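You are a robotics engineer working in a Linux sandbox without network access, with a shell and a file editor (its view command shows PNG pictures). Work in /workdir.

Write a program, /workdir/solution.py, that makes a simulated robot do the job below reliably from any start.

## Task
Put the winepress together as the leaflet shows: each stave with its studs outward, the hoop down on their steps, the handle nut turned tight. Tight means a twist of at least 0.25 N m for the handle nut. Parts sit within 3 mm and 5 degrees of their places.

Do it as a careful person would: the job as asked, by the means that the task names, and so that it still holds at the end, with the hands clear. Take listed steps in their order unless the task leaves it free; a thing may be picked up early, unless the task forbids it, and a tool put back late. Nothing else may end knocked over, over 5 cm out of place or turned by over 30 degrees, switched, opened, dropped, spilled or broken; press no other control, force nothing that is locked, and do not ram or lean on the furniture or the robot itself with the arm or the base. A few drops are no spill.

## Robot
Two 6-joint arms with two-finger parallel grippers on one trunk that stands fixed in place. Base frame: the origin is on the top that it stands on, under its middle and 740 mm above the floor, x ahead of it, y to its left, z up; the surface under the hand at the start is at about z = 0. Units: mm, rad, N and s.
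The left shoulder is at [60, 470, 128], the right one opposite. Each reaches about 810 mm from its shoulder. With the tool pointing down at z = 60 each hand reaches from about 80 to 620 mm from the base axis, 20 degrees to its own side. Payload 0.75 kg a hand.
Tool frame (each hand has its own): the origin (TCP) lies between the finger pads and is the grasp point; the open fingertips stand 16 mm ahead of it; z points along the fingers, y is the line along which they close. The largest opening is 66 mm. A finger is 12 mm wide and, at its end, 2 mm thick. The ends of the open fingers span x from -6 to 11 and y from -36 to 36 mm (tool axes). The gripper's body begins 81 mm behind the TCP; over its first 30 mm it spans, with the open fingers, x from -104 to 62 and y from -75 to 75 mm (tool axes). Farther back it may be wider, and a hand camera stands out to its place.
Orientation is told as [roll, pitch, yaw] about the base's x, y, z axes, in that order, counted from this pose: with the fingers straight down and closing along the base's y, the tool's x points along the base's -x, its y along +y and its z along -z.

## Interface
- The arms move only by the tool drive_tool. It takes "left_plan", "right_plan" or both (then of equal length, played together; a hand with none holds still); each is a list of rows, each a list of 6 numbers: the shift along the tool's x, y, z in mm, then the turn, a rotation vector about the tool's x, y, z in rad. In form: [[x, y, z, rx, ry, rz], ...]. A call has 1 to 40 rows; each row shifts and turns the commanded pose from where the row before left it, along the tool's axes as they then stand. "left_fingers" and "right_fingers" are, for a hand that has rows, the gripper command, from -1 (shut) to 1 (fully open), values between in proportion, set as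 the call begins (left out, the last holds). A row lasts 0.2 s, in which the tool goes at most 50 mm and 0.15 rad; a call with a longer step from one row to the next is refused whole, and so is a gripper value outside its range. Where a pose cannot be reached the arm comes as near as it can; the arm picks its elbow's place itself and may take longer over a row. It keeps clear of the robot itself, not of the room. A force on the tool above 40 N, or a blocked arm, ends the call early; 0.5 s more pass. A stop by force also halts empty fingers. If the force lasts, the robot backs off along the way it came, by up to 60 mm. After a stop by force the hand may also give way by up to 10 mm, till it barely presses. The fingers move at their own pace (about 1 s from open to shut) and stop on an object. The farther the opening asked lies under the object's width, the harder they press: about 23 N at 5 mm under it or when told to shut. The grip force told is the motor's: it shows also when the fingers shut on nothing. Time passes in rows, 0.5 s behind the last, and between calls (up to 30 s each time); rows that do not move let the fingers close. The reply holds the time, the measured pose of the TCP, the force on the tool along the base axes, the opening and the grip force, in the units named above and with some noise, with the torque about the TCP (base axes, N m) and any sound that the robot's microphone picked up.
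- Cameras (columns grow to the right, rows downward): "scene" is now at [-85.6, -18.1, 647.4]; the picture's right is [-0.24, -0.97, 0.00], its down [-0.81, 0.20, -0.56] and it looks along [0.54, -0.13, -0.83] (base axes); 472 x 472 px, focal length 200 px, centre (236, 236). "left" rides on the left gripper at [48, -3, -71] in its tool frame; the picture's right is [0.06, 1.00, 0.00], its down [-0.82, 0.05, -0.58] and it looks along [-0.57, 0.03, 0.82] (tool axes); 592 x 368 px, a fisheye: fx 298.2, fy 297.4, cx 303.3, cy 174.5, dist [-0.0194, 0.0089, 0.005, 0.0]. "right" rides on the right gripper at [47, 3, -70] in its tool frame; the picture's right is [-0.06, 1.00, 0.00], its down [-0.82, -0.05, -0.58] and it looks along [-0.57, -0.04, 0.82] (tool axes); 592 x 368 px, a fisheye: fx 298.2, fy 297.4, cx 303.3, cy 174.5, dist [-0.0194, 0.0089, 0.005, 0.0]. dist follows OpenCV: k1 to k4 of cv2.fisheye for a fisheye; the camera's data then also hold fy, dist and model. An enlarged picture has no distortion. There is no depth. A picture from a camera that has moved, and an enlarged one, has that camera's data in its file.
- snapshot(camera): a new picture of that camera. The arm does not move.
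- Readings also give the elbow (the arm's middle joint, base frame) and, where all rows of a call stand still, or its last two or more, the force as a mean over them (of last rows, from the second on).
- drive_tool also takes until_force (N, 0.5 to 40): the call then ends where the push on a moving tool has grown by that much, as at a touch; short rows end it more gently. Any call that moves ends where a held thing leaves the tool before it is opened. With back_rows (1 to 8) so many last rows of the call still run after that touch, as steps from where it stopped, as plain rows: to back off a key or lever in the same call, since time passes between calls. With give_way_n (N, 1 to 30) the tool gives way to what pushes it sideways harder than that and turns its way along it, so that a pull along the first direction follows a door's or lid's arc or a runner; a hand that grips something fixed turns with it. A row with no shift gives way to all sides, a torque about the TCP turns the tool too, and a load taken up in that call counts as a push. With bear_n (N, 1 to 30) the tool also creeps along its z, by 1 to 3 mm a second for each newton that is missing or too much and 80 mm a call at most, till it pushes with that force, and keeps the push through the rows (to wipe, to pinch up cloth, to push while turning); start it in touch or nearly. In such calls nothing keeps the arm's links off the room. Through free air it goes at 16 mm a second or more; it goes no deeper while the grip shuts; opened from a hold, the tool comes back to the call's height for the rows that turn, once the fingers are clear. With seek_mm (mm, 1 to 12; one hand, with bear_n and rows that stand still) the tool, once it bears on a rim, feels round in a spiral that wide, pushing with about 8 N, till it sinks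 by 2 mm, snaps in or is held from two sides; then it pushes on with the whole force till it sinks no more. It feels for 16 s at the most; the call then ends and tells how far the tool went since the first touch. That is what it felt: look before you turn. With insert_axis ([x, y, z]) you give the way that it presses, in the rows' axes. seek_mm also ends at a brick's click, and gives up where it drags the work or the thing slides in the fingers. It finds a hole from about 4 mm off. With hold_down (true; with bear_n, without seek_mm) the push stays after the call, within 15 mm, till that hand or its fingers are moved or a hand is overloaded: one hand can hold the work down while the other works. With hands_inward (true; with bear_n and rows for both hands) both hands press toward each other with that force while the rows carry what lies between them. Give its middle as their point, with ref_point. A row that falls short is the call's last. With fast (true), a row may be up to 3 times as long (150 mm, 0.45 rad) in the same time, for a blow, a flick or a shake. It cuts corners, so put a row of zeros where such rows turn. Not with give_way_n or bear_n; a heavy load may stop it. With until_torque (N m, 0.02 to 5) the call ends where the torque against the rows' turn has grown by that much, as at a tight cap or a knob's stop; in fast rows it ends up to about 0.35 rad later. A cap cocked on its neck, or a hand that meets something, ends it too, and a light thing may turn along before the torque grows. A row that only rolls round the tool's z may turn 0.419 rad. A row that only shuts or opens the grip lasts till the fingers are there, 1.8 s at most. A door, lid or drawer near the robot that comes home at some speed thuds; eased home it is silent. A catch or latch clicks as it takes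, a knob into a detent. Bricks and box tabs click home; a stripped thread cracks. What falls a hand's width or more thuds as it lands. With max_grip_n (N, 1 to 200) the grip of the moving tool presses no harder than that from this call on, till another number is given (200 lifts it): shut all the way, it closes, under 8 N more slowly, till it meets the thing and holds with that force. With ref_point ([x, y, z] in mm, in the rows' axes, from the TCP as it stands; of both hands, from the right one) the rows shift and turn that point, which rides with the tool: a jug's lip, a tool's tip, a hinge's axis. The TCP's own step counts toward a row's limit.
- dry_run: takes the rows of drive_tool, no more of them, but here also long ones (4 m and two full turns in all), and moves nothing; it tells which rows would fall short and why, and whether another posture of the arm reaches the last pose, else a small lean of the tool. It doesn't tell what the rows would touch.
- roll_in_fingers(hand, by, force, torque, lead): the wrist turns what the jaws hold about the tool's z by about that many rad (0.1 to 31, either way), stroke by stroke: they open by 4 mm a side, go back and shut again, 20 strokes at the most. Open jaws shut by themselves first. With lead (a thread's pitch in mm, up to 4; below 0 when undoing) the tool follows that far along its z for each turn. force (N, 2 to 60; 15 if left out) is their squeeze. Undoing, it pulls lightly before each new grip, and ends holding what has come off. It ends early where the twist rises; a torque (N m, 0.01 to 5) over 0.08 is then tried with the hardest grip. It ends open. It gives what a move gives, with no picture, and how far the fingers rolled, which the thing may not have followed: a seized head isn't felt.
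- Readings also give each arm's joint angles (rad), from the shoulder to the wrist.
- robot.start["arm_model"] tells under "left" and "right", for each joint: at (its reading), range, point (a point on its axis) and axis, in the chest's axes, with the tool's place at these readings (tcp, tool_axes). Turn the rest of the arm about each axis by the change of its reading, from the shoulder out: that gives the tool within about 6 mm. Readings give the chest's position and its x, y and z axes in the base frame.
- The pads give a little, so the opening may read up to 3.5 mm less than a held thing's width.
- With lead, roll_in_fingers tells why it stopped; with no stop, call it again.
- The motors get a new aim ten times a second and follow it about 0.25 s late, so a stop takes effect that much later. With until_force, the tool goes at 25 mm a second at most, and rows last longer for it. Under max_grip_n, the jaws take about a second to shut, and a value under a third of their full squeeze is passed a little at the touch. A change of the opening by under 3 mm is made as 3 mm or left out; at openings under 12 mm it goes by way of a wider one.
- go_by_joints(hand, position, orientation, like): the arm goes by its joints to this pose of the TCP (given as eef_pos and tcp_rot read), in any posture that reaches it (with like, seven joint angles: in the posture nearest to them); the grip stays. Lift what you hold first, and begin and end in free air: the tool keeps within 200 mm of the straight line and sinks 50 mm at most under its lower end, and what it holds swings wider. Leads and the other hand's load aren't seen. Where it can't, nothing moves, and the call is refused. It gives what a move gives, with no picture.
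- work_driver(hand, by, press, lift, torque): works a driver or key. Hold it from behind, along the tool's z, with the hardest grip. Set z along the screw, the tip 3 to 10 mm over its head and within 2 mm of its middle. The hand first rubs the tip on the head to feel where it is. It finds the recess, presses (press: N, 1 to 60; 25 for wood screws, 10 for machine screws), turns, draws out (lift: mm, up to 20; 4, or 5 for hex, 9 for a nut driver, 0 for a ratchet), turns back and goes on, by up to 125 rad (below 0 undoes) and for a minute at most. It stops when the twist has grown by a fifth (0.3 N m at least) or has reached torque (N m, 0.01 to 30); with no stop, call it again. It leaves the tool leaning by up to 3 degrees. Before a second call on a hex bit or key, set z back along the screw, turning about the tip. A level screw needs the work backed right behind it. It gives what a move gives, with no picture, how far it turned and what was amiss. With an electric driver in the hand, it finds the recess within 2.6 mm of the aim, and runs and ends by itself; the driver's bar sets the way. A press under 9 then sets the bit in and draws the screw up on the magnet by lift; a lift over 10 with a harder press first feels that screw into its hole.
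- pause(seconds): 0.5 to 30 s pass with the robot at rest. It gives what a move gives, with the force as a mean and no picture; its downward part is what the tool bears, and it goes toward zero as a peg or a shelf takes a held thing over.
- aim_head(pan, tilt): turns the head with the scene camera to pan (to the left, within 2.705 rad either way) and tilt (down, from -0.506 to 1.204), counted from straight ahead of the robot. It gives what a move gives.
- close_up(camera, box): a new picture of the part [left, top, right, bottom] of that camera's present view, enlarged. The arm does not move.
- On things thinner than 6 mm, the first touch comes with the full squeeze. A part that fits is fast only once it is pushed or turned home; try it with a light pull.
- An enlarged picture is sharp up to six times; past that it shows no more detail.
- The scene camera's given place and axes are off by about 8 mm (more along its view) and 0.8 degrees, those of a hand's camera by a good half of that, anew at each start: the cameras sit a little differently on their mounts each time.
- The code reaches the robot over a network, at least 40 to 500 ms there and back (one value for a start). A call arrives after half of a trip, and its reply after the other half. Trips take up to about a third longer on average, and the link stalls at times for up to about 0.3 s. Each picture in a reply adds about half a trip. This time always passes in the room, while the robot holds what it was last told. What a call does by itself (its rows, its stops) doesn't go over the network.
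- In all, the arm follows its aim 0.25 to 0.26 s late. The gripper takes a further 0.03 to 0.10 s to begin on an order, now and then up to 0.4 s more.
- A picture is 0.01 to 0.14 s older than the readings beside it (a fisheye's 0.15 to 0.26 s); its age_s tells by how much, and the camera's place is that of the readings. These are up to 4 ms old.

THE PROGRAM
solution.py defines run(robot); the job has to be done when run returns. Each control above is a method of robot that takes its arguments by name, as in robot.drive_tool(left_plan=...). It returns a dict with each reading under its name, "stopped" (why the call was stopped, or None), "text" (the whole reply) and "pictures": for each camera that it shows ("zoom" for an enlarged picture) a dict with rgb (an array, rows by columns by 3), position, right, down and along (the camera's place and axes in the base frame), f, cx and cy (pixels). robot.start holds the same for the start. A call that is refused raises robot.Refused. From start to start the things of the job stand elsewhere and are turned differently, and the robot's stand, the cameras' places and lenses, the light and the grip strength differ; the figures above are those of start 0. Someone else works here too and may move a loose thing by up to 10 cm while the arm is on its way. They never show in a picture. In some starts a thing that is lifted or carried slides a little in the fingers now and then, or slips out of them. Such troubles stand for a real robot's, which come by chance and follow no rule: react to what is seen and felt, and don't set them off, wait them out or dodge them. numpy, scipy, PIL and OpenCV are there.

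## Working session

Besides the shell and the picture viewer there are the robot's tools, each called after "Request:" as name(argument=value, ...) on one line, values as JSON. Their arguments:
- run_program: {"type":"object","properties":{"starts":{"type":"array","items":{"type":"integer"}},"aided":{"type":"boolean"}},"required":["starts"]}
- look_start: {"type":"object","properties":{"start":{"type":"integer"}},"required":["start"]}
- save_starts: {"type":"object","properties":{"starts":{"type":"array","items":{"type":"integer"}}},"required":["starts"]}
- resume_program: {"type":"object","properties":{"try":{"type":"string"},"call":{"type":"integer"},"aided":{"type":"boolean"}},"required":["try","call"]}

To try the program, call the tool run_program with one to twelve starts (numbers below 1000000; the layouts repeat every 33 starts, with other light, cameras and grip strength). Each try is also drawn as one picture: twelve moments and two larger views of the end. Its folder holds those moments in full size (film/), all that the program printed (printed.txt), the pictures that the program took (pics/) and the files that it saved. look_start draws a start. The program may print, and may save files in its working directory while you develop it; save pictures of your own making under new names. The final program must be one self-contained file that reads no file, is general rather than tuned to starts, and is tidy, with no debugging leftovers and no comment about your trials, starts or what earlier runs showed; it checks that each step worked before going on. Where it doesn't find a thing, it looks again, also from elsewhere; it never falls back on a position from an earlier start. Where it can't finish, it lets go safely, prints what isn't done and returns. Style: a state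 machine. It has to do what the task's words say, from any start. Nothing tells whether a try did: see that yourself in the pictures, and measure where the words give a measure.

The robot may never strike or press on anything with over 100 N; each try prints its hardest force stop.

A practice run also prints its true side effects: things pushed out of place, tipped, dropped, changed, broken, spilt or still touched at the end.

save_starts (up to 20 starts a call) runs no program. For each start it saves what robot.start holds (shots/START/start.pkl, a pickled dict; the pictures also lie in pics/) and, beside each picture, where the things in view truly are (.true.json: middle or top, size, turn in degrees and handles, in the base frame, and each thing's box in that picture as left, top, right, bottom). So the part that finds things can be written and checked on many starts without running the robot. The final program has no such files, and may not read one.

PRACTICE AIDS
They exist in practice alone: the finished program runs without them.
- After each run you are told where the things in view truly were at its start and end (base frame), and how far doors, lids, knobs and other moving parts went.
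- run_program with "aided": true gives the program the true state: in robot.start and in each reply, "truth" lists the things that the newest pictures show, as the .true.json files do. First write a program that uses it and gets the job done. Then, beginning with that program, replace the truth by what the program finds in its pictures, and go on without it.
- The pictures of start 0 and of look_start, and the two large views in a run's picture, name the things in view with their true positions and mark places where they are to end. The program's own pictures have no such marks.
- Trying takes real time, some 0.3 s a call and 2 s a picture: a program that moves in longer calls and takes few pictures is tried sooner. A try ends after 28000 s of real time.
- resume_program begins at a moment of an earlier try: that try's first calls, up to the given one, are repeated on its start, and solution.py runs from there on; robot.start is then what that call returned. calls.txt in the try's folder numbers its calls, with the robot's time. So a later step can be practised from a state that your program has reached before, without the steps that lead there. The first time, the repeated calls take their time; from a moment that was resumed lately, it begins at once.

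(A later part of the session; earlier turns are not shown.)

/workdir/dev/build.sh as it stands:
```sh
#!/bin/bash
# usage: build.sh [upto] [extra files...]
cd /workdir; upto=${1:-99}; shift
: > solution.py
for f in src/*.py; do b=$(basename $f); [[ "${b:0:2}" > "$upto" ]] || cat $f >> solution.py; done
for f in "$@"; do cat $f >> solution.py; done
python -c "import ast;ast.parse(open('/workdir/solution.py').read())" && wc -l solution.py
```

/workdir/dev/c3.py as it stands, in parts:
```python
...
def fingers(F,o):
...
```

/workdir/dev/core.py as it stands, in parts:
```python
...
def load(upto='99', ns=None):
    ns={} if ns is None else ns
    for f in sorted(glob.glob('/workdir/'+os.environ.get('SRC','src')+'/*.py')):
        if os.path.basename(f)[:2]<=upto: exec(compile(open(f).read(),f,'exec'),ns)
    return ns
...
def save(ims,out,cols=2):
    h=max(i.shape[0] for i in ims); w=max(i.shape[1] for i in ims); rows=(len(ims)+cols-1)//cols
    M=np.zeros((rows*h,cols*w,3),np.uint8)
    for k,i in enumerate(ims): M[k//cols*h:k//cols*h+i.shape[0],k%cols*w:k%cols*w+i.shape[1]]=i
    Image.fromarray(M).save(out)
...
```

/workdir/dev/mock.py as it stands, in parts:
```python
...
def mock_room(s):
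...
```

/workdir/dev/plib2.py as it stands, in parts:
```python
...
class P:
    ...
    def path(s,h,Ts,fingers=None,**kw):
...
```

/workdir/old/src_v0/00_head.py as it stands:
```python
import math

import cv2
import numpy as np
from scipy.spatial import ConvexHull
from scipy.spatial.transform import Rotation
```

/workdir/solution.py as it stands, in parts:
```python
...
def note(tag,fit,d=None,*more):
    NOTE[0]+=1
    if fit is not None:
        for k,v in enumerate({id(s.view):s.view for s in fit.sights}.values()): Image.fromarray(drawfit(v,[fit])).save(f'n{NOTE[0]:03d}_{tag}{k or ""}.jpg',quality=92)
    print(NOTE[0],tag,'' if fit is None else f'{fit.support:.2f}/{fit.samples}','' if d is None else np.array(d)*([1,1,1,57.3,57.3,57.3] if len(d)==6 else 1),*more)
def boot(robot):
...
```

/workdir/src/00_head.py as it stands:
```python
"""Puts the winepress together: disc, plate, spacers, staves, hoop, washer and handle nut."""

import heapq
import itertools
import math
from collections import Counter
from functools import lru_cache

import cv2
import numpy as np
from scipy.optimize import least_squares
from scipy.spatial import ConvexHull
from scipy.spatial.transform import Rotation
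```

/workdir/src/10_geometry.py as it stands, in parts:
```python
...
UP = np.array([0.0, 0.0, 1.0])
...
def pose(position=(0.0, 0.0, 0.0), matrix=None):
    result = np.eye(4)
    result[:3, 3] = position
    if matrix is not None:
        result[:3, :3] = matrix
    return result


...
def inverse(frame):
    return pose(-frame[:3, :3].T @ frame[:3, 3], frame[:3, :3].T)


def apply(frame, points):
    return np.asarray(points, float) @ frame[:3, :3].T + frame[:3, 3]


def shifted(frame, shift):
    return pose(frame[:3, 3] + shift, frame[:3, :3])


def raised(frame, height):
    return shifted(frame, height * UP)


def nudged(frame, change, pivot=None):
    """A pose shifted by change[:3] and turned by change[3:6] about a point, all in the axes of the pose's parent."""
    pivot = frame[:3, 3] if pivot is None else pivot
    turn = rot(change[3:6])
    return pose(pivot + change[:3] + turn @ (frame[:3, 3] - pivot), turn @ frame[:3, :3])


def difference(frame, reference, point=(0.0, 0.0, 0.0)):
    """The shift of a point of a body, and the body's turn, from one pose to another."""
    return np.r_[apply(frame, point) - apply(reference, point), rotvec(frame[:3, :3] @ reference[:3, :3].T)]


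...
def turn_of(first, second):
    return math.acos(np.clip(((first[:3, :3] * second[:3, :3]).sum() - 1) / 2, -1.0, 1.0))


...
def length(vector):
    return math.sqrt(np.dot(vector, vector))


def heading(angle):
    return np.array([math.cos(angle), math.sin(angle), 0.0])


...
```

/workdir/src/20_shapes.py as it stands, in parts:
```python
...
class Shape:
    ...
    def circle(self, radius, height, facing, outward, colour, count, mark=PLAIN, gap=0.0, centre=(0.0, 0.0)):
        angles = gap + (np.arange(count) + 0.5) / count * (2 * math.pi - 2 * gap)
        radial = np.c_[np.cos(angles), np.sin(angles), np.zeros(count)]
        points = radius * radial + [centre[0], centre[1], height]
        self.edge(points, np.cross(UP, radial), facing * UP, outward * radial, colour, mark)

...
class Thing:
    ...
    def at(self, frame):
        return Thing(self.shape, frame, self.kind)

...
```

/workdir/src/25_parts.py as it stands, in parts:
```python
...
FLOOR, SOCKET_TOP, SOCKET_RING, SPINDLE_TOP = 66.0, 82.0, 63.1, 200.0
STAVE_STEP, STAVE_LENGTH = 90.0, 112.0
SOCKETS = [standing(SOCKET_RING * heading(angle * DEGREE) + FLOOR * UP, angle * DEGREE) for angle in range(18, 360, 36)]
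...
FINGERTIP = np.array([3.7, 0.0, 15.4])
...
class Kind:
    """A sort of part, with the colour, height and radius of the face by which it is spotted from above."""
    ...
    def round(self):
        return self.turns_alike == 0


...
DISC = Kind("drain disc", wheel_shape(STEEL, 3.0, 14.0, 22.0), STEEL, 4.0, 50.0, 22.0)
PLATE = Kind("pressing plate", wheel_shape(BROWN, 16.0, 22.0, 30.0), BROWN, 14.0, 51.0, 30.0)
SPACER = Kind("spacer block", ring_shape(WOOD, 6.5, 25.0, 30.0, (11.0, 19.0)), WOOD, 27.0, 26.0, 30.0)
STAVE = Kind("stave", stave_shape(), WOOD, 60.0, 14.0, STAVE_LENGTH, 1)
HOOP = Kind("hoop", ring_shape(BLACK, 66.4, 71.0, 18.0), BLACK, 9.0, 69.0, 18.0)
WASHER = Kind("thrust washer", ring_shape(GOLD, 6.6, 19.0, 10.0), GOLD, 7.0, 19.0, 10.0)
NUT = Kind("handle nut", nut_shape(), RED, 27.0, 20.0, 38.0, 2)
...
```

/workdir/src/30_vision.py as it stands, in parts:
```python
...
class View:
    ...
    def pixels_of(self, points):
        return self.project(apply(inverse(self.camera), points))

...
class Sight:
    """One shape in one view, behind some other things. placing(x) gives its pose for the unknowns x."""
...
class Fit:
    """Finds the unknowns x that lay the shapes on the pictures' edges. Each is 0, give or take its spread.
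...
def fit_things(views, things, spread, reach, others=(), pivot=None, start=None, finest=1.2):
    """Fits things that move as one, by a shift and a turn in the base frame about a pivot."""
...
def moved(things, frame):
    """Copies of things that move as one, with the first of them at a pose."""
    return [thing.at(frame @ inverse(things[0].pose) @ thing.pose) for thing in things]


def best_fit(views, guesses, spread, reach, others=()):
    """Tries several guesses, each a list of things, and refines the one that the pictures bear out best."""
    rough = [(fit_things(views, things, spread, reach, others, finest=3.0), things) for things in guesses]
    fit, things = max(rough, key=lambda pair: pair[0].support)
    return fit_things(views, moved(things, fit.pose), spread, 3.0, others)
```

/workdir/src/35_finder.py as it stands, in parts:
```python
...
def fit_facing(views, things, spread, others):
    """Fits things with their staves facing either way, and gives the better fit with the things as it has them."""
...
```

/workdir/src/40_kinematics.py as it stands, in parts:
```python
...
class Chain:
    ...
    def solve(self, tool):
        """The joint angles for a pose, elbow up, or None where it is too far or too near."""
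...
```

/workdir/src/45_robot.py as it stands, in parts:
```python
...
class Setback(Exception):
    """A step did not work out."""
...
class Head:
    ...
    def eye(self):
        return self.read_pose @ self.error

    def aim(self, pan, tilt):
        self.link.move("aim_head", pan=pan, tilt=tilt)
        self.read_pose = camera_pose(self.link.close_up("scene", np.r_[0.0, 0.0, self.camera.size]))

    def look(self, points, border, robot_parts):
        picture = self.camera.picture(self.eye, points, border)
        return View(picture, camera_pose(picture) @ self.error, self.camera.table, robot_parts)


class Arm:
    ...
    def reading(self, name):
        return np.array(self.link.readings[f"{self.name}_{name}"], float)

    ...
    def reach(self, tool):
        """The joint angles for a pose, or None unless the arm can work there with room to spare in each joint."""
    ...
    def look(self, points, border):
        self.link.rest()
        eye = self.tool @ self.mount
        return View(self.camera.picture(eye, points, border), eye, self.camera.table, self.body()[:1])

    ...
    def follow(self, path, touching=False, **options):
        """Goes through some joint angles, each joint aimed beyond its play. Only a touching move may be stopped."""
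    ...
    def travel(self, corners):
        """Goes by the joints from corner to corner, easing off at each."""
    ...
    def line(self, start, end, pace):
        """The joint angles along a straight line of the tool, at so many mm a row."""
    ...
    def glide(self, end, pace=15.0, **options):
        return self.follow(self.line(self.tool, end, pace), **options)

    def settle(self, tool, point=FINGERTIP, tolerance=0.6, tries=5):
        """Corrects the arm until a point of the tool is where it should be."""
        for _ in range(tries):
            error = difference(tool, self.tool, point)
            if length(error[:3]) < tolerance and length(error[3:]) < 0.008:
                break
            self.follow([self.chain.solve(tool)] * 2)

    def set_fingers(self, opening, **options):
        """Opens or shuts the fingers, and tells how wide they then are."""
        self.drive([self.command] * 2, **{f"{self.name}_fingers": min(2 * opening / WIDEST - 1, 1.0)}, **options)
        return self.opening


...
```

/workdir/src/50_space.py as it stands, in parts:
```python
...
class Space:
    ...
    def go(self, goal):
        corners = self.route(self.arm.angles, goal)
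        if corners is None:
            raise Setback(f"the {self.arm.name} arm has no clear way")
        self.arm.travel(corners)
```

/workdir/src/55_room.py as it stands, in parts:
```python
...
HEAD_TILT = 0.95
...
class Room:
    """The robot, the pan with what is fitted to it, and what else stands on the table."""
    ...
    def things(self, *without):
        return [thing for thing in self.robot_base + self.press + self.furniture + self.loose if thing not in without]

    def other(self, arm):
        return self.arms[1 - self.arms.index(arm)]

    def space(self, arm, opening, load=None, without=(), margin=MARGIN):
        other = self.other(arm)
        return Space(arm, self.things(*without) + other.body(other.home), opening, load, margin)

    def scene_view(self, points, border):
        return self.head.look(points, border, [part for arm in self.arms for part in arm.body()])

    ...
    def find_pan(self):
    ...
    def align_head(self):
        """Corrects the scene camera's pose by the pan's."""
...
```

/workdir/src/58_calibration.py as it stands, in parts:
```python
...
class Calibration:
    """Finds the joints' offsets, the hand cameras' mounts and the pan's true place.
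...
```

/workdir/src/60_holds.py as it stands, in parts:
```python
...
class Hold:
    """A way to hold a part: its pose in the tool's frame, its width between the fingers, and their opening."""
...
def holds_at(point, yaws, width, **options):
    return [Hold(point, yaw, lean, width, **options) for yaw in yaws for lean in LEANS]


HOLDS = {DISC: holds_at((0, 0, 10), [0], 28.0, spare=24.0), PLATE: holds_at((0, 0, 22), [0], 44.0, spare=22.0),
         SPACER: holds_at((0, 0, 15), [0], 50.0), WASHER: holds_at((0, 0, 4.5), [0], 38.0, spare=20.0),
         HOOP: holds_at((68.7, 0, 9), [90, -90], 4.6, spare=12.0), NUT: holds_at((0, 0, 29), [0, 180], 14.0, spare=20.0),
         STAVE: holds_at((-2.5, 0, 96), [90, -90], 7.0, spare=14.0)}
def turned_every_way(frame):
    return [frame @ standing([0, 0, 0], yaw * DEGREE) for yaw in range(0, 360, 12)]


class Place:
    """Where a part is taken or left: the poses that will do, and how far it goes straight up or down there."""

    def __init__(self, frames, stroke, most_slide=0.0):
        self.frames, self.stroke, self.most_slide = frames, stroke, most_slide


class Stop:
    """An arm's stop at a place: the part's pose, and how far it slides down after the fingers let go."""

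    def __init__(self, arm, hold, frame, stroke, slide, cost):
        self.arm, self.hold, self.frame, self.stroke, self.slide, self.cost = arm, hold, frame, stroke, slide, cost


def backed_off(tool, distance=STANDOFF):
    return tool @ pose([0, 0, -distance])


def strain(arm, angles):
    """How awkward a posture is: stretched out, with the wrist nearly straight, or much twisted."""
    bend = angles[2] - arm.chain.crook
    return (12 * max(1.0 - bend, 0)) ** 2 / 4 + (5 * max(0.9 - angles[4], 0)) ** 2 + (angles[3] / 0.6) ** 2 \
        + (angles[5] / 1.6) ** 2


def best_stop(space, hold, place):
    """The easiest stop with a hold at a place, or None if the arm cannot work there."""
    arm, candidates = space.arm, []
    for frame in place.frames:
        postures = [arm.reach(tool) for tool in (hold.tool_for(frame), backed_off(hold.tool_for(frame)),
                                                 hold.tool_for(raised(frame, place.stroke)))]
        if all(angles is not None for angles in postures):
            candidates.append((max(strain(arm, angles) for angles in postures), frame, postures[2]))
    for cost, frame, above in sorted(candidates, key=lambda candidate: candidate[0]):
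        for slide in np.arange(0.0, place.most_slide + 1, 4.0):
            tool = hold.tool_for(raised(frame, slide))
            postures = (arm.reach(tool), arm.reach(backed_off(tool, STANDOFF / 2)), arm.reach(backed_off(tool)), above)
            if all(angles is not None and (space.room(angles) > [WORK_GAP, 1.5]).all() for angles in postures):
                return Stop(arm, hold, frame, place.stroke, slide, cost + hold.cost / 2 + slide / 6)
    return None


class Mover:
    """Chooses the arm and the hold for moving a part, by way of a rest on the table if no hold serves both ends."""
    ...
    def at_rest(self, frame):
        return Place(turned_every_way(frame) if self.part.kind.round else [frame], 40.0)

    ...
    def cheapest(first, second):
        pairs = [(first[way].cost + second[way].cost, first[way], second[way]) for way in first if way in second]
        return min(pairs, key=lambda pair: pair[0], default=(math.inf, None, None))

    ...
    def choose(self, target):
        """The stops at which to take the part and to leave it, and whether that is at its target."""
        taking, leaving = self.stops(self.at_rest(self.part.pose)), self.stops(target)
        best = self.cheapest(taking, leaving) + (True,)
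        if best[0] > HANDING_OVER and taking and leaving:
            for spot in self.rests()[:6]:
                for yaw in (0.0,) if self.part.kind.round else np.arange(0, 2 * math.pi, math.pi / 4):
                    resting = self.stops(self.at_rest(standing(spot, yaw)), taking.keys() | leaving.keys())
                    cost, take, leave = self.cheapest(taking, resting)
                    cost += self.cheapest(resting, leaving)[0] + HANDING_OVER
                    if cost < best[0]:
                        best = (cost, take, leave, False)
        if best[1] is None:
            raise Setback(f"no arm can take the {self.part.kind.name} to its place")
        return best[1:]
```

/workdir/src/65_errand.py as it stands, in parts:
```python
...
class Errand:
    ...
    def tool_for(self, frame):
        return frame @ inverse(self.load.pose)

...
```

```bash
cd /workdir; cat dev/t_plan.py; cat > dev/t_reach.py <<'EOF'
exec(open('/workdir/dev/mock.py').read())
for s in range(33):
    room=mock_room(s); P=room.pan.pose; S=[p for p in room.loose if p.kind is STAVE]
    d=lambda a,p: length((p-a.chain.shoulder)[:2])
    out=[]
    for a in room.arms:
        def c(f):
            b=99
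            for h in HOLDS[STAVE]:
                q=[a.reach(t) for t in (h.tool_for(f),backed_off(h.tool_for(f)),h.tool_for(raised(f,35)))]
                if all(x is not None for x in q): b=min(b,max(strain(a,x) for x in q)+h.cost/2)
            return min(b,99)
        so=[c(P@k) for k in SOCKETS]; st=[c(x.pose) for x in S]
        out.append(f"{a.name[0]} pan {d(a,P[:3,3]):.0f} sockets {sum(x<99 for x in so):2d}/{sum(x<15 for x in so):2d} staves {sum(x<99 for x in st):2d}/{sum(x<15 for x in st):2d}")
    print(s,len(S),*out,sep=' | ')
EOF
python dev/t_reach.py
```

```text
exec(open('/workdir/dev/mock.py').read())
def lean(h): return round(np.degrees(np.arctan2(-h.pose[0,2],-h.pose[2,2]))) if True else 0
for s in map(int,sys.argv[1:]):
    t0=time.time(); room=mock_room(s); P=room.pan.pose; z=FLOOR; out=[]
    def do(part,place):
        for k in range(3):
            try: take,leave,final=Mover(room,part).choose(place)
            except Setback as e: out.append('FAIL'); room.loose.remove(part); return
            out.append(f"{take.arm.name[0].upper() if final else take.arm.name[0]}{lean(take.hold)}:{take.cost:.0f}/{leave.cost:.0f}"+(f"s{leave.slide:.0f}" if leave.slide else '')+('' if final else '>'))
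            part.pose=leave.frame
            if final: room.loose.remove(part); room.fitted.append(part); return
    for k in (DISC,PLATE,SPACER,SPACER):
        ps=[p for p in room.loose if p.kind is k]
        if ps: do(ps[0],Place(turned_every_way(raised(P,z)),SPINDLE_TOP+10-z,50.))
        z+=k.height
    out.append('|')
    for i in (4,5,3,6,2,7,1,8,0,9):
        ps=[p for p in room.loose if p.kind is STAVE]
        if ps: do(min(ps,key=lambda p:length(p.pose[:3,3]-P[:3,3])),Place([P@SOCKETS[i]],35.))
    out.append('|')
    for p in [p for p in room.loose if p.kind is HOOP]: do(p,Place(turned_every_way(raised(P,FLOOR+90)),55.,10.))
    print(s,' '.join(out).replace('> ','>'),round(time.time()-t0))
0 | 10 | l pan 717 sockets  0/ 0 staves 10/10 | r pan 451 sockets 10/10 staves  4/ 3
1 | 10 | l pan 547 sockets  9/ 8 staves 10/10 | r pan 571 sockets  8/ 8 staves  0/ 0
2 | 10 | l pan 529 sockets  8/ 8 staves 10/10 | r pan 458 sockets 10/10 staves  0/ 0
3 | 10 | l pan 473 sockets 10/10 staves 10/10 | r pan 567 sockets  8/ 8 staves  0/ 0
4 | 10 | l pan 537 sockets  8/ 8 staves 10/10 | r pan 559 sockets  9/ 7 staves  0/ 0
5 | 10 | l pan 657 sockets  4/ 4 staves 10/10 | r pan 408 sockets 10/10 staves  6/ 6
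6 | 10 | l pan 621 sockets  7/ 5 staves 10/10 | r pan 452 sockets 10/10 staves  3/ 3
7 | 10 | l pan 512 sockets  9/ 9 staves 10/10 | r pan 575 sockets  8/ 8 staves  0/ 0
8 | 10 | l pan 512 sockets  9/ 9 staves 10/10 | r pan 611 sockets  7/ 6 staves  0/ 0
9 | 10 | l pan 541 sockets  8/ 8 staves 10/10 | r pan 538 sockets  9/ 9 staves  0/ 0
10 | 10 | l pan 549 sockets  8/ 8 staves 10/10 | r pan 441 sockets 10/10 staves  1/ 0
11 | 10 | l pan 427 sockets 10/10 staves 10/10 | r pan 680 sockets  4/ 4 staves  0/ 0
12 | 10 | l pan 438 sockets 10/10 staves 10/10 | r pan 547 sockets  9/ 8 staves  0/ 0
13 | 10 | l pan 575 sockets  8/ 8 staves 10/10 | r pan 527 sockets  9/ 9 staves  1/ 1
14 | 10 | l pan 548 sockets  9/ 8 staves 10/10 | r pan 527 sockets  8/ 8 staves  2/ 2
15 | 10 | l pan 607 sockets  6/ 6 staves 10/10 | r pan 553 sockets  9/ 8 staves  1/ 1
16 | 10 | l pan 486 sockets 10/10 staves 10/10 | r pan 499 sockets 10/ 9 staves  1/ 0
17 | 10 | l pan 676 sockets  4/ 3 staves 10/10 | r pan 444 sockets 10/10 staves  5/ 3
18 | 10 | l pan 476 sockets  9/ 9 staves 10/10 | r pan 586 sockets  8/ 8 staves  0/ 0
19 | 10 | l pan 545 sockets  8/ 8 staves 10/10 | r pan 484 sockets  9/ 9 staves  2/ 1
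20 | 10 | l pan 478 sockets 10/10 staves 10/10 | r pan 534 sockets  8/ 8 staves  2/ 1
21 | 10 | l pan 552 sockets  8/ 8 staves 10/10 | r pan 482 sockets  9/ 9 staves  0/ 0
22 | 10 | l pan 576 sockets  8/ 8 staves 10/10 | r pan 516 sockets  9/ 9 staves  2/ 1
23 | 10 | l pan 435 sockets 10/10 staves 10/10 | r pan 529 sockets  9/ 8 staves  0/ 0
24 | 10 | l pan 532 sockets  9/ 9 staves 10/10 | r pan 555 sockets  8/ 8 staves  0/ 0
25 | 10 | l pan 416 sockets 10/10 staves 10/10 | r pan 696 sockets  3/ 1 staves  0/ 0
26 | 10 | l pan 494 sockets  9/ 9 staves 10/10 | r pan 597 sockets  8/ 7 staves  0/ 0
27 | 10 | l pan 481 sockets 10/ 9 staves 10/10 | r pan 570 sockets  8/ 7 staves  0/ 0
28 | 10 | l pan 528 sockets  9/ 9 staves 10/10 | r pan 617 sockets  6/ 6 staves  0/ 0
29 | 10 | l pan 570 sockets  7/ 7 staves 10/10 | r pan 564 sockets  8/ 7 staves  0/ 0
30 | 10 | l pan 561 sockets  8/ 8 staves 10/10 | r pan 457 sockets 10/10 staves  3/ 3
31 | 10 | l pan 588 sockets  7/ 7 staves 10/10 | r pan 509 sockets  9/ 9 staves  3/ 1
32 | 10 | l pan 573 sockets  8/ 8 staves 10/10 | r pan 495 sockets  9/ 9 staves  1/ 1
```

```bash
cd /workdir; python - <<'EOF'
def sub(path,old,new):
    s=open(path).read(); assert s.count(old)==1,(path,old,s.count(old)); open(path,'w').write(s.replace(old,new))
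p='src/60_holds.py'
s=open(p).read(); i=s.index('class Place:'); j=s.index('def backed_off')
s=s[:i]+'''class Place:
    """Where a part is taken or left.

    It has the poses that will do, the depth by which the part there sits in its socket or on the spindle, and the
    most that the part may slide down by itself where the hand cannot follow it all the way.
    """

    def __init__(self, frames, depth=0.0, most_slide=0.0):
        self.frames, self.depth, self.most_slide = frames, depth, most_slide
        self.stroke = max(depth + 18.0, 38.0)


class Stop:
    """An arm's stop at a place: the part's pose, and how far it slides down after the fingers let go."""

    def __init__(self, arm, hold, place, frame, slide, cost):
        self.arm, self.hold, self.place, self.frame, self.slide, self.cost = arm, hold, place, frame, slide, cost


'''+s[j:]
open(p,'w').write(s)
sub(p,'Stop(arm, hold, frame, place.stroke, slide,','Stop(arm, hold, place, frame, slide,')
sub(p,'else [frame], 40.0)','else [frame])')
sub(p,'''        """The stops at which to take the part and to leave it, and whether that is at its target."""''','''        """The cost, and the stops at which to take the part and to leave it."""''')
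sub(p,'self.cheapest(taking, leaving) + (True,)','self.cheapest(taking, leaving)')
sub(p,'best = (cost, take, leave, False)','best = (cost, take, leave)')
sub(p,'''        if best[1] is None:
            raise Setback(f"no arm can take the {self.part.kind.name} to its place")
        return best[1:]
''','''        return best
''')
sub(p,'NUT: holds_at((0, 0, 29), [0, 180], 14.0, spare=20.0),','NUT: [Hold((-FINGERTIP[0] * side, 0, 27), 90 - 90 * side, 0, 14.0, 20.0) for side in (1, -1)],')
sub('src/00_head.py','from functools','from enum import Enum, auto\nfrom functools')
sub('src/55_room.py','''    def other(self, arm):''','''    def group_of(self, part):
        """A part, and all that would move with it."""
        return [part] + [thing for thing in [self.rack] + self.racked if part in self.racked and thing is not part]

    def park(self, arm):
        if np.abs(arm.angles - arm.home).max() > 0.12:
            self.space(arm, arm.opening).go(arm.home)

    def other(self, arm):''')
EOF
cat > src/65_errand.py <<'EOF'
# ---------------------------------------------------------------- moving a part

AT_REST = (10.0, 10.0, 3.0, 0.005, 0.005, 0.12)
IN_HAND = (5.0, 1.0, 5.0, 0.08, 0.15, 0.04)
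NEARLY_THERE = (1.5, 1.5, 1.5, 0.004, 0.004, 0.006)
PROBES = [np.zeros(3)] * 2 + [(0.8 + 0.25 * k) * heading(2.4 * k) for k in range(8)]
PUSH = 2.5


class Errand:
    """One part's way, in one hand, from where it rests to another place."""

    def __init__(self, room, part, take, leave):
        self.room, self.part, self.take, self.leave = room, part, take, leave
        self.arm, self.hold, self.name = take.arm, take.hold, part.kind.name
        self.load = None

    def posture(self, tool):
        angles = self.arm.chain.solve(tool)
        if angles is None:
            raise Setback(f"the {self.arm.name} arm cannot reach that far")
        return angles

    def approach(self):
        """Brings the open fingers over the part, and finds it anew with the hand's camera."""
        arm, part = self.arm, self.part
        part.pose = self.take.frame
        self.room.park(self.room.other(arm))
        arm.set_fingers(self.hold.opening)
        self.room.space(arm, self.hold.opening).go(self.posture(backed_off(self.hold.tool_for(part.pose))))
        for _ in range(3):
            expected = part.pose
            self.sight_part()
            if turn_of(part.pose, expected) > 0.6:
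                raise Setback(f"the {self.name} stands another way round")
            arm.glide(backed_off(self.hold.tool_for(part.pose)))
            if length(part.pose[:3, 3] - expected[:3, 3]) < 10:
                return
        raise Setback(f"the {self.name} does not stay put")

    def sight_part(self):
        part, group = self.part, self.room.group_of(self.part)
        others, view = self.room.things(*group), self.arm.look(part.points, 40.0)
        guesses = [moved(group, shifted(part.pose, [x, y, 0])) for x in (-9, 0, 9) for y in (-9, 0, 9)]
        fit = best_fit([view], guesses, AT_REST, 10.0, others)
        found = moved(group, fit.pose)
        if part.kind is STAVE:
            fit, found = fit_facing([view], found, AT_REST, others)
        note("seen", fit, difference(fit.pose, part.pose, part.shape.middle))
        if fit.support < 0.5:
            raise Setback(f"the {self.name} is not where it was")
        for thing, place in zip(group, found):
            thing.pose = place.pose
        if len(group) > 1:
            part.pose = fit_things([view], [part], NEARLY_THERE, 3.0, self.room.things(part)).pose

    def grasp(self):
        arm, tool = self.arm, self.hold.tool_for(self.part.pose)
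        arm.glide(backed_off(tool, 6.0))
        arm.settle(tool, tolerance=1.3, tries=3)
        width = arm.set_fingers(0.0)
        note("grasp", None, difference(arm.tool, tool, FINGERTIP), width)
        if not -4.5 < width - self.hold.width < 2.0:
            raise Setback(f"the fingers did not close on the {self.name}")
        self.load = self.part.at(inverse(arm.tool) @ self.part.pose)
        self.load.pose[1, 3] = self.hold.pose[1, 3]
        self.room.loose.remove(self.part)
        self.room.racked = [stave for stave in self.room.racked if stave is not self.part]
        arm.glide(raised(arm.tool, self.take.place.stroke), 10.0)

    @property
    def held(self):
        return self.load.at(self.arm.tool @ self.load.pose)

    def examine(self):
        """Finds how the part sits in the fingers."""
        view, tool, guess = self.arm.look(self.held.points, 15.0), self.arm.tool, self.load.pose
        sights = [Sight(view, self.part.shape, lambda x: tool @ nudged(guess, x, FINGERTIP),
                        self.room.things() + view.robot_parts)]
        fit = Fit(sights, IN_HAND, 4.0)
        note("held", fit, fit.x)
        if fit.support < 0.45:
            raise Setback(f"the {self.name} is not to be seen in the hand")
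        self.load.pose = inverse(tool) @ fit.pose

    def tool_for(self, frame):
        return frame @ inverse(self.load.pose)

    def carry(self):
        self.examine()
        above = self.tool_for(raised(self.leave.frame, self.leave.place.stroke))
        self.room.space(self.arm, self.hold.width, self.load).go(self.posture(above))

    def sight_goal(self):
        """Where the part is to go, by a look at the pan if that is where it is."""
        pan, frame = self.room.pan, self.leave.frame
        if self.part.kind is STAVE and self.leave.place.depth:
            view = self.arm.look([frame[:3, 3]], 60.0)
            fit = fit_things([view], [pan], NEARLY_THERE, 3.0, self.room.fitted + [self.held], frame[:3, 3])
            note("goal", fit, fit.x)
            if fit.support > 0.6:
                return fit.pose @ inverse(pan.pose) @ frame
        return frame

    def height_over(self, frame):
        return self.held.pose[2, 3] - frame[2, 3]

    def push_down(self, frame, start, end, pace):
        tools = [self.tool_for(raised(frame, height)) for height in (start, end)]
        self.arm.follow(self.arm.line(*tools, pace), touching=True)
        note("push", None, difference(inverse(frame) @ self.held.pose, np.eye(4)), round(end, 1), self.arm.reading("contact_force"))
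        return self.height_over(frame)

    def lower(self):
        """Takes the part straight down to its place. Where it stands on an edge instead, it tries a little aside."""
        depth, end = self.leave.place.depth, self.leave.slide - (0.0 if self.leave.slide else PUSH)
        entry = max(depth - 8.0, end)
        for aside in PROBES:
            self.examine()
            frame = shifted(self.sight_goal(), aside)
            self.arm.glide(self.tool_for(raised(frame, depth + 11.0)), 8.0)
            self.arm.glide(self.tool_for(raised(frame, depth + 5.0)), 3.0)
            height = self.push_down(frame, depth + 4.0, entry, 2.0)
            if height < depth - 3.0 and entry > end:
                height = self.push_down(frame, entry, end, 8.0)
            if height < self.leave.slide + 3.0:
                self.frame = frame
                return
            self.arm.glide(self.tool_for(raised(frame, depth + 14.0)), 8.0, touching=True)
        raise Setback(f"the {self.name} does not go in")

    def release(self):
        arm = self.arm
        arm.set_fingers(self.hold.opening)
        self.part.pose, self.load = self.leave.frame, None
        self.room.loose.append(self.part)
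        arm.glide(backed_off(arm.tool))

    def check(self):
        part = self.part
        views = [self.arm.look(part.points, 15.0), self.room.scene_view(part.points, 20.0)]
        for view in views:
            fit = fit_things([view], [part], (2.0, 2.0, 5.0, 0.05, 0.05, 0.05), 5.0, self.room.things(part), part.pose[:3, 3])
            note("check", fit, fit.x)


EOF
cat > src/80_job.py <<'EOF'
# ---------------------------------------------------------------- the job

MOST_SETBACKS = 6


class Seat:
    """Where a part belongs, in the pan's frame."""

    def __init__(self, kind, frame, top, most_slide=0.0):
        self.kind, self.frame, self.depth, self.most_slide = kind, frame, top - frame[2, 3], most_slide

    def place(self, pan):
        frame = pan.pose @ self.frame
        return Place([frame] if self.kind is STAVE else turned_every_way(frame), self.depth, self.most_slide)


def leaflet_order():
    stack = (DISC, PLATE, SPACER, SPACER, WASHER, NUT)
    levels = FLOOR + np.cumsum([0.0] + [kind.height for kind in stack])
    on_spindle = [Seat(kind, pose(level * UP), SPINDLE_TOP, 48.0) for kind, level in zip(stack, levels)]
    staves = [Seat(STAVE, SOCKETS[index], SOCKET_TOP) for index in (4, 5, 3, 6, 2, 7, 1, 8, 0, 9)]
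    hoop = Seat(HOOP, pose((FLOOR + STAVE_STEP) * UP), FLOOR + STAVE_LENGTH, 16.0)
    return on_spindle[:4] + staves + [hoop] + on_spindle[4:]


class State(Enum):
    WAKE = auto()
    CALIBRATE = auto()
    SURVEY = auto()
    CHOOSE = auto()
    APPROACH = auto()
    GRASP = auto()
    CARRY = auto()
    LOWER = auto()
    RELEASE = auto()
    CHECK = auto()
    TIGHTEN = auto()
    FINISH = auto()
    RECOVER = auto()
    DONE = auto()


class Job:
    """The state machine. Each state has a method of its name that returns the next state."""

    def __init__(self, robot):
        self.room, self.state, self.seats = Room(robot), State.WAKE, leaflet_order()
        self.errand, self.target, self.setbacks = None, None, 0

    def step(self):
        try:
            self.state = getattr(self, self.state.name.lower())()
        except (Setback, self.room.link.robot.Refused) as setback:
            print(f"{self.state.name.lower()}: {setback}")
            self.setbacks += 1
            self.state = State.RECOVER

    def wake(self):
        for arm in self.room.arms:
            arm.travel([arm.home])
        self.room.head.aim(0.0, HEAD_TILT)
        self.room.find_pan()
        self.room.survey()
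        return State.CALIBRATE

    def calibrate(self):
        calibration = Calibration(self.room)
        for arm in self.room.arms:
            calibration.calibrate(arm)
            self.room.park(arm)
        self.room.align_head()
        return State.SURVEY

    def survey(self):
        self.room.survey()
        return State.CHOOSE

    def choose(self):
        seat = self.seats[0]
        self.target = seat.place(self.room.pan)
        parts = [part for part in self.room.loose if part.kind is seat.kind]
        if not parts:
            raise Setback(f"no {seat.kind.name} is to be seen")
        parts = [part for part in parts if part not in self.room.racked] or parts
        parts.sort(key=lambda part: -length(part.middle - self.room.arms[1].chain.shoulder))
        plans = [(Mover(self.room, part).choose(self.target), part) for part in dict.fromkeys((parts[0], parts[-1]))]
        (cost, take, leave), part = min(plans, key=lambda plan: plan[0][0] + 8.0 * (plan[1] is not parts[0]))
        if take is None:
            raise Setback(f"no arm can take the {seat.kind.name} to its place")
        self.errand = Errand(self.room, part, take, leave)
        note("plan", None, None, seat.kind.name, take.arm.name, part.pose[:3, 3], f"cost {cost:.0f} slide {leave.slide} lean {np.degrees(np.arctan2(-take.hold.pose[0, 2], -take.hold.pose[2, 2])):.0f}", "" if leave.place is self.target else leave.frame[:3, 3])
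        return State.APPROACH

    def approach(self):
        self.errand.approach()
        return State.GRASP

    def grasp(self):
        self.errand.grasp()
        return State.CARRY

    def carry(self):
        self.errand.carry()
        return State.LOWER

    def lower(self):
        if self.errand.part.kind is NUT and self.errand.leave.place is self.target:
            return State.TIGHTEN
        self.errand.lower()
        return State.RELEASE

    def release(self):
        self.errand.release()
        return State.CHECK

    def check(self):
        errand = self.errand
        errand.check()
        if errand.leave.place is self.target:
            self.room.loose.remove(errand.part)
            self.room.fitted.append(errand.part)
            self.seats.pop(0)
        return State.CHOOSE

    def tighten(self):
        return State.DONE

    def recover(self):
        return State.DONE


def run(robot):
    job = Job(robot)
    while job.state is not State.DONE:
        job.step()
EOF
cat > dev/dbg.py <<'EOF'


import pickle,time,os,glob,traceback,io
from PIL import Image
np.set_printoptions(precision=1,suppress=True,linewidth=170)
CALLS=[0]; LOG=[]
def drawfit(view,fits,scale=1.0):
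    im=cv2.resize(np.clip(view.rgb,0,255).astype(np.uint8),None,fx=scale,fy=scale,interpolation=cv2.INTER_CUBIC)
    for f in fits:
      for s in f.sights:
        if s.view is not view or not len(s.points): continue
        u=(view.pixels_of(apply(s.placing(f.x),s.points))+0.5)*scale-0.5
        for p,h in zip(u,s.hits): cv2.circle(im,(int(round(p[0]*8)),int(round(p[1]*8))),8,(0,255,0) if h>0.4 else (0,120,255),-1,cv2.LINE_AA,3)
    return im
def log(*a):
    with open('log.txt','a') as f: print(CALLS[0],*a,file=f)
def note(tag,fit,d=None,*more):
    if not LOG: return
    if fit is not None:
        for k,v in enumerate({id(s.view):s.view for s in fit.sights}.values()):
            n=f'n{CALLS[0]:04d}_{tag}'
            while os.path.exists(n+'.jpg'): n+='+'
            Image.fromarray(drawfit(v,[fit])).save(n+'.jpg',quality=90)
    log(' ',tag,'' if fit is None else f'{fit.support:.2f}/{fit.samples}','' if d is None else np.array(d)*([1,1,1,57.3,57.3,57.3] if len(d)==6 else 1),*more)
class Counting:
    def __init__(s,robot): s.r=robot; s.start=robot.start; s.Refused=robot.Refused
    def __getattr__(s,n):
        f=getattr(s.r,n)
        def g(**k):
            CALLS[0]+=1
            r=f(**k)
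            if r.get('stopped') or 'sound' in r.get('text','').lower() or 'heard' in r.get('text','').lower(): log('  TEXT',n,r['text'][:330].replace('\n',' | '))
            return r
        return g
def registry(robot):
    R={id(robot):'ROBOT'}
    for n,v in list(globals().items()):
        if isinstance(v,(Kind,Shape)) or isinstance(v,type) and v.__module__==Kind.__module__: R[id(v)]=n
        if isinstance(v,Kind): R[id(v.shape)]=n+'.shape'
    N={id(v):n for n,v in globals().items() if isinstance(v,Kind)}
    for m in State: R[id(m)]='State.'+m.name
    return R
def dump(job,name):
    R=registry(job.room.link.robot)
    class P(pickle.Pickler):
        def persistent_id(s,o):
            if isinstance(o,np.ndarray) and o.size>100000: return f'np.zeros({o.shape},np.uint8)'
            return R.get(id(o))
    with open(name,'wb') as f: P(f).dump(job)
def restore(robot,name):
    class U(pickle.Unpickler):
        def persistent_load(s,p): return robot if p=='ROBOT' else eval(p,globals())
    return U(open(name,'rb')).load()
def begin(robot):
    robot=Counting(robot); LOG.append(1); os.makedirs('ck',exist_ok=True)
    if robot.start['clock']>0:
        name=open('/workdir/tmp/resume').read().strip(); CALLS[0]=int(os.path.basename(name)[:4]); job=restore(robot,name)
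        return job
    return Job(robot)
UNTIL=lambda job: False
def drive_job(job):
    while job.state is not State.DONE and not UNTIL(job):
        dump(job,f'ck/{CALLS[0]:04d}_{job.state.name}.pkl'); t=time.process_time(); st=job.state; n=job.setbacks
        job.step(); log(st.name,f"{job.room.link.readings['clock']:.0f}s cpu {time.process_time()-t:.1f}",'SETBACK' if job.setbacks>n else '')
    dump(job,f'ck/{CALLS[0]:04d}_{job.state.name}.pkl'); print('seats left',len(job.seats),'calls',CALLS[0])
def run(robot):
    drive_job(begin(robot))
EOF
cat > dev/t_plan.py <<'EOF'
exec(open('/workdir/dev/mock.py').read()); note=lambda *a:None
def lean(h): return round(np.degrees(np.arctan2(-h.pose[0,2],-h.pose[2,2])))
for s in map(int,sys.argv[1:]):
    t0=time.time(); room=mock_room(s); job=Job(room.link.robot); job.room=room; room.racked=[p for p in room.loose if p.kind is STAVE]; out=[]
    while job.seats[0].kind is not WASHER:
        try: job.choose()
        except Setback as x: out.append('FAIL:'+job.seats.pop(0).kind.name); continue
        e=job.errand; final=e.leave.place is job.target
        out.append(f"{e.arm.name[0].upper() if final else e.arm.name[0]}{lean(e.hold)}:{e.take.cost:.0f}/{e.leave.cost:.0f}"+(f"s{e.leave.slide:.0f}" if e.leave.slide else '')+('' if final else '>'))
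        e.part.pose=e.leave.frame; room.racked=[p for p in room.racked if p is not e.part]
        if final: room.loose.remove(e.part); room.fitted.append(e.part); job.seats.pop(0)
    print(s,' '.join(out).replace('> ','>'),round(time.time()-t0),flush=True)
EOF
python dev/t_plan.py 12 & python dev/t_plan.py 0; wait; dev/build.sh 99 dev/dbg.py
```

```text
1905 solution.pyTraceback (most recent call last):
  File "/workdir/dev/t_plan.py", line 6, in <module>
    try: job.choose()
         ~~~~~~~~~~^^
  File "/workdir/src/80_job.py", line 91, in choose
    note("plan", None, None, seat.kind.name, take.arm.name, part.pose[:3, 3], f"cost {cost:.0f} slide {leave.slide} lean {np.degrees(np.arctan2(-take.hold.pose[0, 2], -take.hold.pose[2, 2])):.0f}", "" if leave.place is self.target else leave.frame[:3, 3])
    ^^^^
NameError: name 'note' is not defined. Did you mean: 'None'?
Traceback (most recent call last):
  File "/workdir/dev/t_plan.py", line 6, in <module>
    try: job.choose()
         ~~~~~~~~~~^^
  File "/workdir/src/80_job.py", line 91, in choose
    note("plan", None, None, seat.kind.name, take.arm.name, part.pose[:3, 3], f"cost {cost:.0f} slide {leave.slide} lean {np.degrees(np.arctan2(-take.hold.pose[0, 2], -take.hold.pose[2, 2])):.0f}", "" if leave.place is self.target else leave.frame[:3, 3])
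    ^^^^
NameError: name 'note' is not defined. Did you mean: 'None'?
```

```bash
cd /workdir; sed -i 's/    ns={} if ns is None else ns/    ns={"note":lambda *a:None} if ns is None else ns/' dev/core.py; python dev/t_plan.py 12 & python dev/t_plan.py 0; wait
```

```text
12 R25:5/8s32 R25:5/3 R25:4/3 R25:5/3 L0:1/0 L0:1/0 L0:1/0 L15:2/1 L0:1/1 L0:0/7 L0:2/0 L-15:1/3 L0:2/0 L0:2/1 R0:0/6s16 5
0 R0:0/8s40 R0:0/2s4 R0:0/1 R0:0/1 R-35:8/6 l0:2/0>R0:0/0 l0:0/0>R0:0/1 l0:0/1>R0:1/1 l0:0/0>R0:0/0 l0:2/0>R15:1/2 l0:0/0>R0:0/0 l15:1/1>R-15:1/9 R35:13/5 l0:0/0>R15:1/3 R0:0/3s16 24
```

Request:
run_program(starts=[12,0])

```text
start 12: the program ran to its end; ended at 146 s after 84 calls; force stops 0; side effects: none; picture: runs/019_start12/film.png
truly, at the start (base frame, mm): press pan middle [215.0, 59.0, 100.0], turned 105.0 degrees; stave middle [395.0, 421.0, 62.0], turned -90.0 degrees; stave middle [395.0, 373.0, 62.0], turned -90.0 degrees; stave middle [395.0, 325.0, 62.0], turned -90.0 degrees; stave middle [395.0, 277.0, 62.0], turned -90.0 degrees; stave middle [395.0, 229.0, 62.0], turned -90.0 degrees; stave middle [345.0, 421.0, 62.0], turned -90.0 degrees; stave middle [345.0, 373.0, 62.0], turned -90.0 degrees; stave middle [345.0, 325.0, 62.0], turned -90.0 degrees; stave middle [345.0, 277.0, 62.0], turned -90.0 degrees; stave middle [345.0, 229.0, 62.0], turned -90.0 degrees; hoop middle [462.0, -181.0, 9.0], turned -77.0 degrees; drain disc middle [213.0, -164.0, 11.0], turned 4.0 degrees; pressing plate middle [143.0, -323.0, 15.0], turned -54.0 degrees; spacer block middle [326.0, -340.0, 15.0], turned -151.0 degrees; spacer block middle [441.0, -380.0, 15.0], turned -78.0 degrees
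truly, at the end (base frame, mm): press pan middle [215.0, 59.0, 100.0], turned 105.0 degrees; stave middle [395.0, 421.0, 62.0], turned -90.0 degrees; stave middle [395.0, 373.0, 62.0], turned -90.0 degrees; stave middle [395.0, 325.0, 62.0], turned -90.0 degrees; stave middle [395.0, 277.0, 62.0], turned -90.0 degrees; stave middle [395.0, 229.0, 62.0], turned -90.0 degrees; stave middle [345.0, 421.0, 62.0], turned -90.0 degrees; stave middle [345.0, 373.0, 62.0], turned -90.0 degrees; stave middle [345.0, 325.0, 62.0], turned -90.0 degrees; stave middle [345.0, 277.0, 62.0], turned -90.0 degrees; stave middle [345.0, 229.0, 62.0], turned -90.0 degrees; hoop middle [462.0, -181.0, 9.0], turned -77.0 degrees; drain disc middle [234.0, -216.0, 11.0], turned 3.0 degrees; pressing plate middle [143.0, -323.0, 15.0], turned -54.0 degrees; spacer block middle [326.0, -340.0, 15.0], turned -151.0 degrees; spacer block middle [441.0, -380.0, 15.0], turned -78.0 degrees
approach: the drain disc is not where it was
seats left 17 calls 84

start 0: the program ran to its end; ended at 817 s after 462 calls; force stops 0; side effects: none; picture: runs/019_start0/film.png
truly, at the start (base frame, mm): press pan middle [393.0, -157.0, 100.0], turned 179.0 degrees; stave middle [435.0, 259.0, 62.0], turned -92.0 degrees; stave middle [433.0, 211.0, 62.0], turned -92.0 degrees; stave middle [431.0, 163.0, 62.0], turned -92.0 degrees; stave middle [429.0, 115.0, 62.0], turned -92.0 degrees; stave middle [427.0, 67.0, 62.0], turned -92.0 degrees; stave middle [385.0, 261.0, 62.0], turned -92.0 degrees; stave middle [383.0, 213.0, 62.0], turned -92.0 degrees; stave middle [381.0, 165.0, 62.0], turned -92.0 degrees; stave middle [379.0, 117.0, 62.0], turned -92.0 degrees;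 stave middle [377.0, 69.0, 62.0], turned -92.0 degrees; hoop middle [422.0, -386.0, 9.0], turned -94.0 degrees; drain disc middle [211.0, -250.0, 11.0], turned 93.0 degrees; pressing plate middle [230.0, -410.0, 15.0], turned 86.0 degrees; spacer block middle [529.0, -515.0, 15.0], turned -152.0 degrees; spacer block middle [347.0, -616.0, 15.0], turned -24.0 degrees
truly, at the end (base frame, mm): press pan middle [393.0, -157.0, 100.0], turned 179.0 degrees; stave middle [412.0, -224.0, 118.0], turned 17.0 degrees; stave middle [444.0, -202.0, 118.0], turned 53.0 degrees; stave middle [456.0, -165.0, 118.0], turned 89.0 degrees; stave middle [429.0, 115.0, 62.0], turned -92.0 degrees; stave middle [427.0, 67.0, 62.0], turned -92.0 degrees; stave middle [342.0, -200.0, 118.0], turned -55.0 degrees; stave middle [330.0, -164.0, 118.0], turned -91.0 degrees; stave middle [381.0, 165.0, 62.0], turned -92.0 degrees; stave middle [379.0, 117.0, 62.0], turned -92.0 degrees; stave middle [373.0, -224.0, 118.0], turned -19.0 degrees; hoop middle [422.0, -386.0, 9.0], turned -94.0 degrees; drain disc middle [394.0, -164.0, 73.0], turned 75.0 degrees; pressing plate middle [392.0, -164.0, 99.0], turned 103.0 degrees; spacer block middle [393.0, -164.0, 129.0], turned -110.0 degrees; spacer block middle [393.0, -164.0, 159.0], turned 41.0 degrees
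approach: the stave is not where it was
seats left 7 calls 462
```

```bash
cd /workdir; cat runs/019_start0/log.txt | cut -c1-150 | sed -n 1,110p
```

```text
15   facing  [66.4 54.3]
15   rack 0.66/1804 [412.7 159.2   0.8]
22 WAKE 12s cpu 7.9 
28   mount 0.97/161 [ 1.6 -2.4 -5.4  0.2 -0.2 -0.3]
31   pan 0.89/616 [-2.7  9.2  4.7 -3.   4.1  4.4]
34   pan 0.82/617 [-0.8  0.2  0.7 -0.3 -0.2  0.1]
37   pan 0.91/640 [ 0.6  0.7  0.3  0.2  0.1 -0.1]
40   pan 0.88/621 [-0.4  0.2  0.3  0.1  0.3  0.1]
43   pan 0.89/657 [ 0.1  0.3 -0.3 -0.2 -0.   0. ]
50   mount 0.93/145 [-10.7  -0.1   9.6   0.1  -0.5  -0.2]
53   pan 0.81/604 [ -3.4 -10.3  -2.1   1.    1.5  -3.4]
56   pan 0.70/604 [-0.3 -0.5 -2.3 -0.5  0.8  0.4]
60   pan 0.88/590 [-1.5 -0.4  0.   0.1 -0.   0.3]
63   pan 0.72/617 [-0.2 -0.4  0.4  0.1  0.   0.3]
66   pan 0.69/615 [-0.3 -0.4 -0.   0.1  0.   0.3]
69 CALIBRATE 121s cpu 6.5 
73   facing  [65.4 55.5]
73   rack 0.65/1804 [404.4 166.1   0.6]
81 SURVEY 121s cpu 6.6 
81   plan   drain disc right [ 211.3 -248.9   -0. ] cost 8 slide 40.0 lean -0 
81 CHOOSE 121s cpu 0.3 
85   seen 0.70/141 [-0.2 -0.1  0.3 -0.   0.   0. ]
86 APPROACH 139s cpu 0.2 
89   grasp  [ 0.6 -0.1 -0.6 -0.   0.2  0.4] 27.1
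90 GRASP 146s cpu 0.0 
92   held 0.63/109 [ 0.1 -0.1 -0.1  0.1 -0.2 -0. ]
93 CARRY 153s cpu 0.3 
95   held 0.79/110 [ 0.   0.   0.  -0.1  0.2  0. ]
98   push  [  0.4   0.2 126.1   0.3   0.3   0.1] 126.0 [14.7 13.9  5. ]
99   push  [ 0.8 -0.  41.2  0.   0.2  0. ] 40.0 [1.1 0.5 5.2]
99 LOWER 164s cpu 0.1 
101 RELEASE 167s cpu 0.0 
104   check 0.72/90 [ 0.6  0.4 -3.6 -0.  -0.1 -0. ]
104   check 0.78/68 [-0.2  0.6 -2.8  0.1 -0.1  0. ]
104 CHECK 168s cpu 0.1 
104   plan   pressing plate right [ 232.  -409.2   -0. ] cost 3 slide 4.0 lean -0 
104 CHOOSE 168s cpu 0.1 
108   seen 0.93/137 [0.5 0.4 0.1 0.  0.  0. ]
109 APPROACH 178s cpu 0.3 
112   grasp  [ 0.1 -1.1 -1.5 -0.1  0.1  0.3] 43.0
113 GRASP 185s cpu 0.0 
115   held 0.88/112 [ 0.2  0.  -0.1 -0.  -0.1 -0. ]
116 CARRY 191s cpu 0.2 
118   held 0.84/113 [ 0.1  0.  -0.  -0.   0.1 -0. ]
121   push  [ -0.6   0.2 103.4  -0.    0.2   0.1] 104.0 [15.6 13.5  5.4]
122   push  [-0.6  0.5  5.2  0.  -0.   0.2] 4.0 [2.  1.1 3.8]
122 LOWER 202s cpu 0.1 
124 RELEASE 206s cpu 0.0 
127   check 0.92/111 [-0.6 -0.  -3.9  0.1 -0.2  0. ]
127   check 0.93/156 [-0.6 -0.2 -3.9 -0.1  0.1  0. ]
127 CHECK 207s cpu 0.1 
127   plan   spacer block right [ 531.5 -513.9   -0. ] cost 1 slide 0.0 lean -0 
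127 CHOOSE 207s cpu 0.4 
131   seen 0.84/146 [ 0.6  1.6  0.4  0.  -0.1  0. ]
132 APPROACH 218s cpu 0.3 
135   grasp  [-0.4  1.1 -1.   0.   0.   0.1] 48.4
136 GRASP 225s cpu 0.0 
138   held 0.80/131 [-0.  -0.1  0.1  0.  -0.5  0. ]
139 CARRY 231s cpu 0.1 
141   held 0.56/133 [ 0.3 -0.   0.  -0.2 -2.6 -0. ]
144   push  [-0.8 -0.2 73.  -0.1  0.1  0.1] 74.0 [17.  14.2  6.5]
145   push  [-0.7  0.2 -2.7 -0.  -0.1  0.5] -2.5 [2.2 1.8 5.8]
145 LOWER 242s cpu 0.1 
147 RELEASE 245s cpu 0.0 
150   check 0.90/117 [-0.3 -0.2 -3.4 -0.  -0.1 -0. ]
150   check 0.85/147 [-0.9  0.1 -3.  -0.1 -0.1 -0. ]
150 CHECK 246s cpu 0.1 
150   plan   spacer block right [ 348.7 -614.7   -0. ] cost 1 slide 0.0 lean -0 
150 CHOOSE 246s cpu 0.2 
154   seen 0.86/146 [ 1.5  0.9  0.3 -0.  -0.1  0. ]
155 APPROACH 257s cpu 0.3 
158   grasp  [ 0.3  0.6 -0.   0.1  0.1  0.2] 49.0
159 GRASP 263s cpu 0.0 
161   held 0.86/138 [ 0.2 -0.1  0.2 -0.2 -0.1 -0. ]
162 CARRY 270s cpu 0.2 
164   held 0.56/135 [ 0.3  0.   0.1  0.3 -2.6  0. ]
167   push  [-0.1  0.5 43.9  0.3  0.  -0.1] 44.0 [15.9 14.6  7.1]
168   push  [-0.5  0.2 -2.   0.2  0.  -0.1] -2.5 [13.2 12.3  4.1]
168 LOWER 280s cpu 0.1 
170 RELEASE 283s cpu 0.0 
173   check 0.88/107 [-0.4 -0.2 -3.2 -0.4 -0.2 -0. ]
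173   check 0.75/139 [-0.7  0.5 -3.2  0.4 -0.3 -0. ]
173 CHECK 284s cpu 0.1 
173   plan   stave right [375.9  71.1   6. ] cost 14 slide 0.0 lean -35 
173 CHOOSE 284s cpu 5.6 
177   facing  [66.4 40.1]
177   seen 0.66/522 [-1.   0.   0.7 -0.2  0.3  0.1]
178 APPROACH 304s cpu 1.3 
183   grasp  [ 0.1 -1.   0.9  0.1 -0.   0.2] 6.0
184 GRASP 312s cpu 0.0 
186   held 0.76/60 [ 0.1 -0.1 -0.7 -0.2 -0.1  0.6]
187 CARRY 322s cpu 0.4 
189   held 0.82/63 [ 0.1  0.1 -0.3 -0.2  0.3 -0.5]
190   goal 0.94/63 [-0.  -0.4  0.   0.  -0.   0.1]
193   push  [ 0.5 -0.1  8.1 -0.3  0.1 -0.3] 8.0 [2.8 0.9 5.5]
194   push  [ 0.5 -0.6 -2.8 -0.4  0.  -0.4] -2.5 [-2.  -1.3  4.4]
194 LOWER 332s cpu 0.1 
196 RELEASE 335s cpu 0.0 
199   check 0.80/116 [ 0.1 -0.1 -2.5 -0.   0.1  0.3]
199   check 0.84/180 [-0.4  0.2 -2.4 -0.3 -0.6 -0.1]
199 CHECK 337s cpu 0.1 
199   plan   stave left [431.1 261.1   5.8] cost 27 slide 0.0 lean -0 [180.   0.   0.]
199 CHOOSE 337s cpu 5.0 
204   facing  [82.7 45.4]
204   seen 0.83/349 [ 3.1 -0.8 -1.2 -0.1  0.2 -0.4]
205 APPROACH 355s cpu 0.7 
210   grasp  [-0.8  0.5 -1.6  0.3  0.2  0.5] 6.0
211 GRASP 364s cpu 0.0 
213   held 0.80/124 [ 0.3 -0.4  0.1  0.2 -0.3 -0.9]
215 CARRY 376s cpu 0.2 
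```

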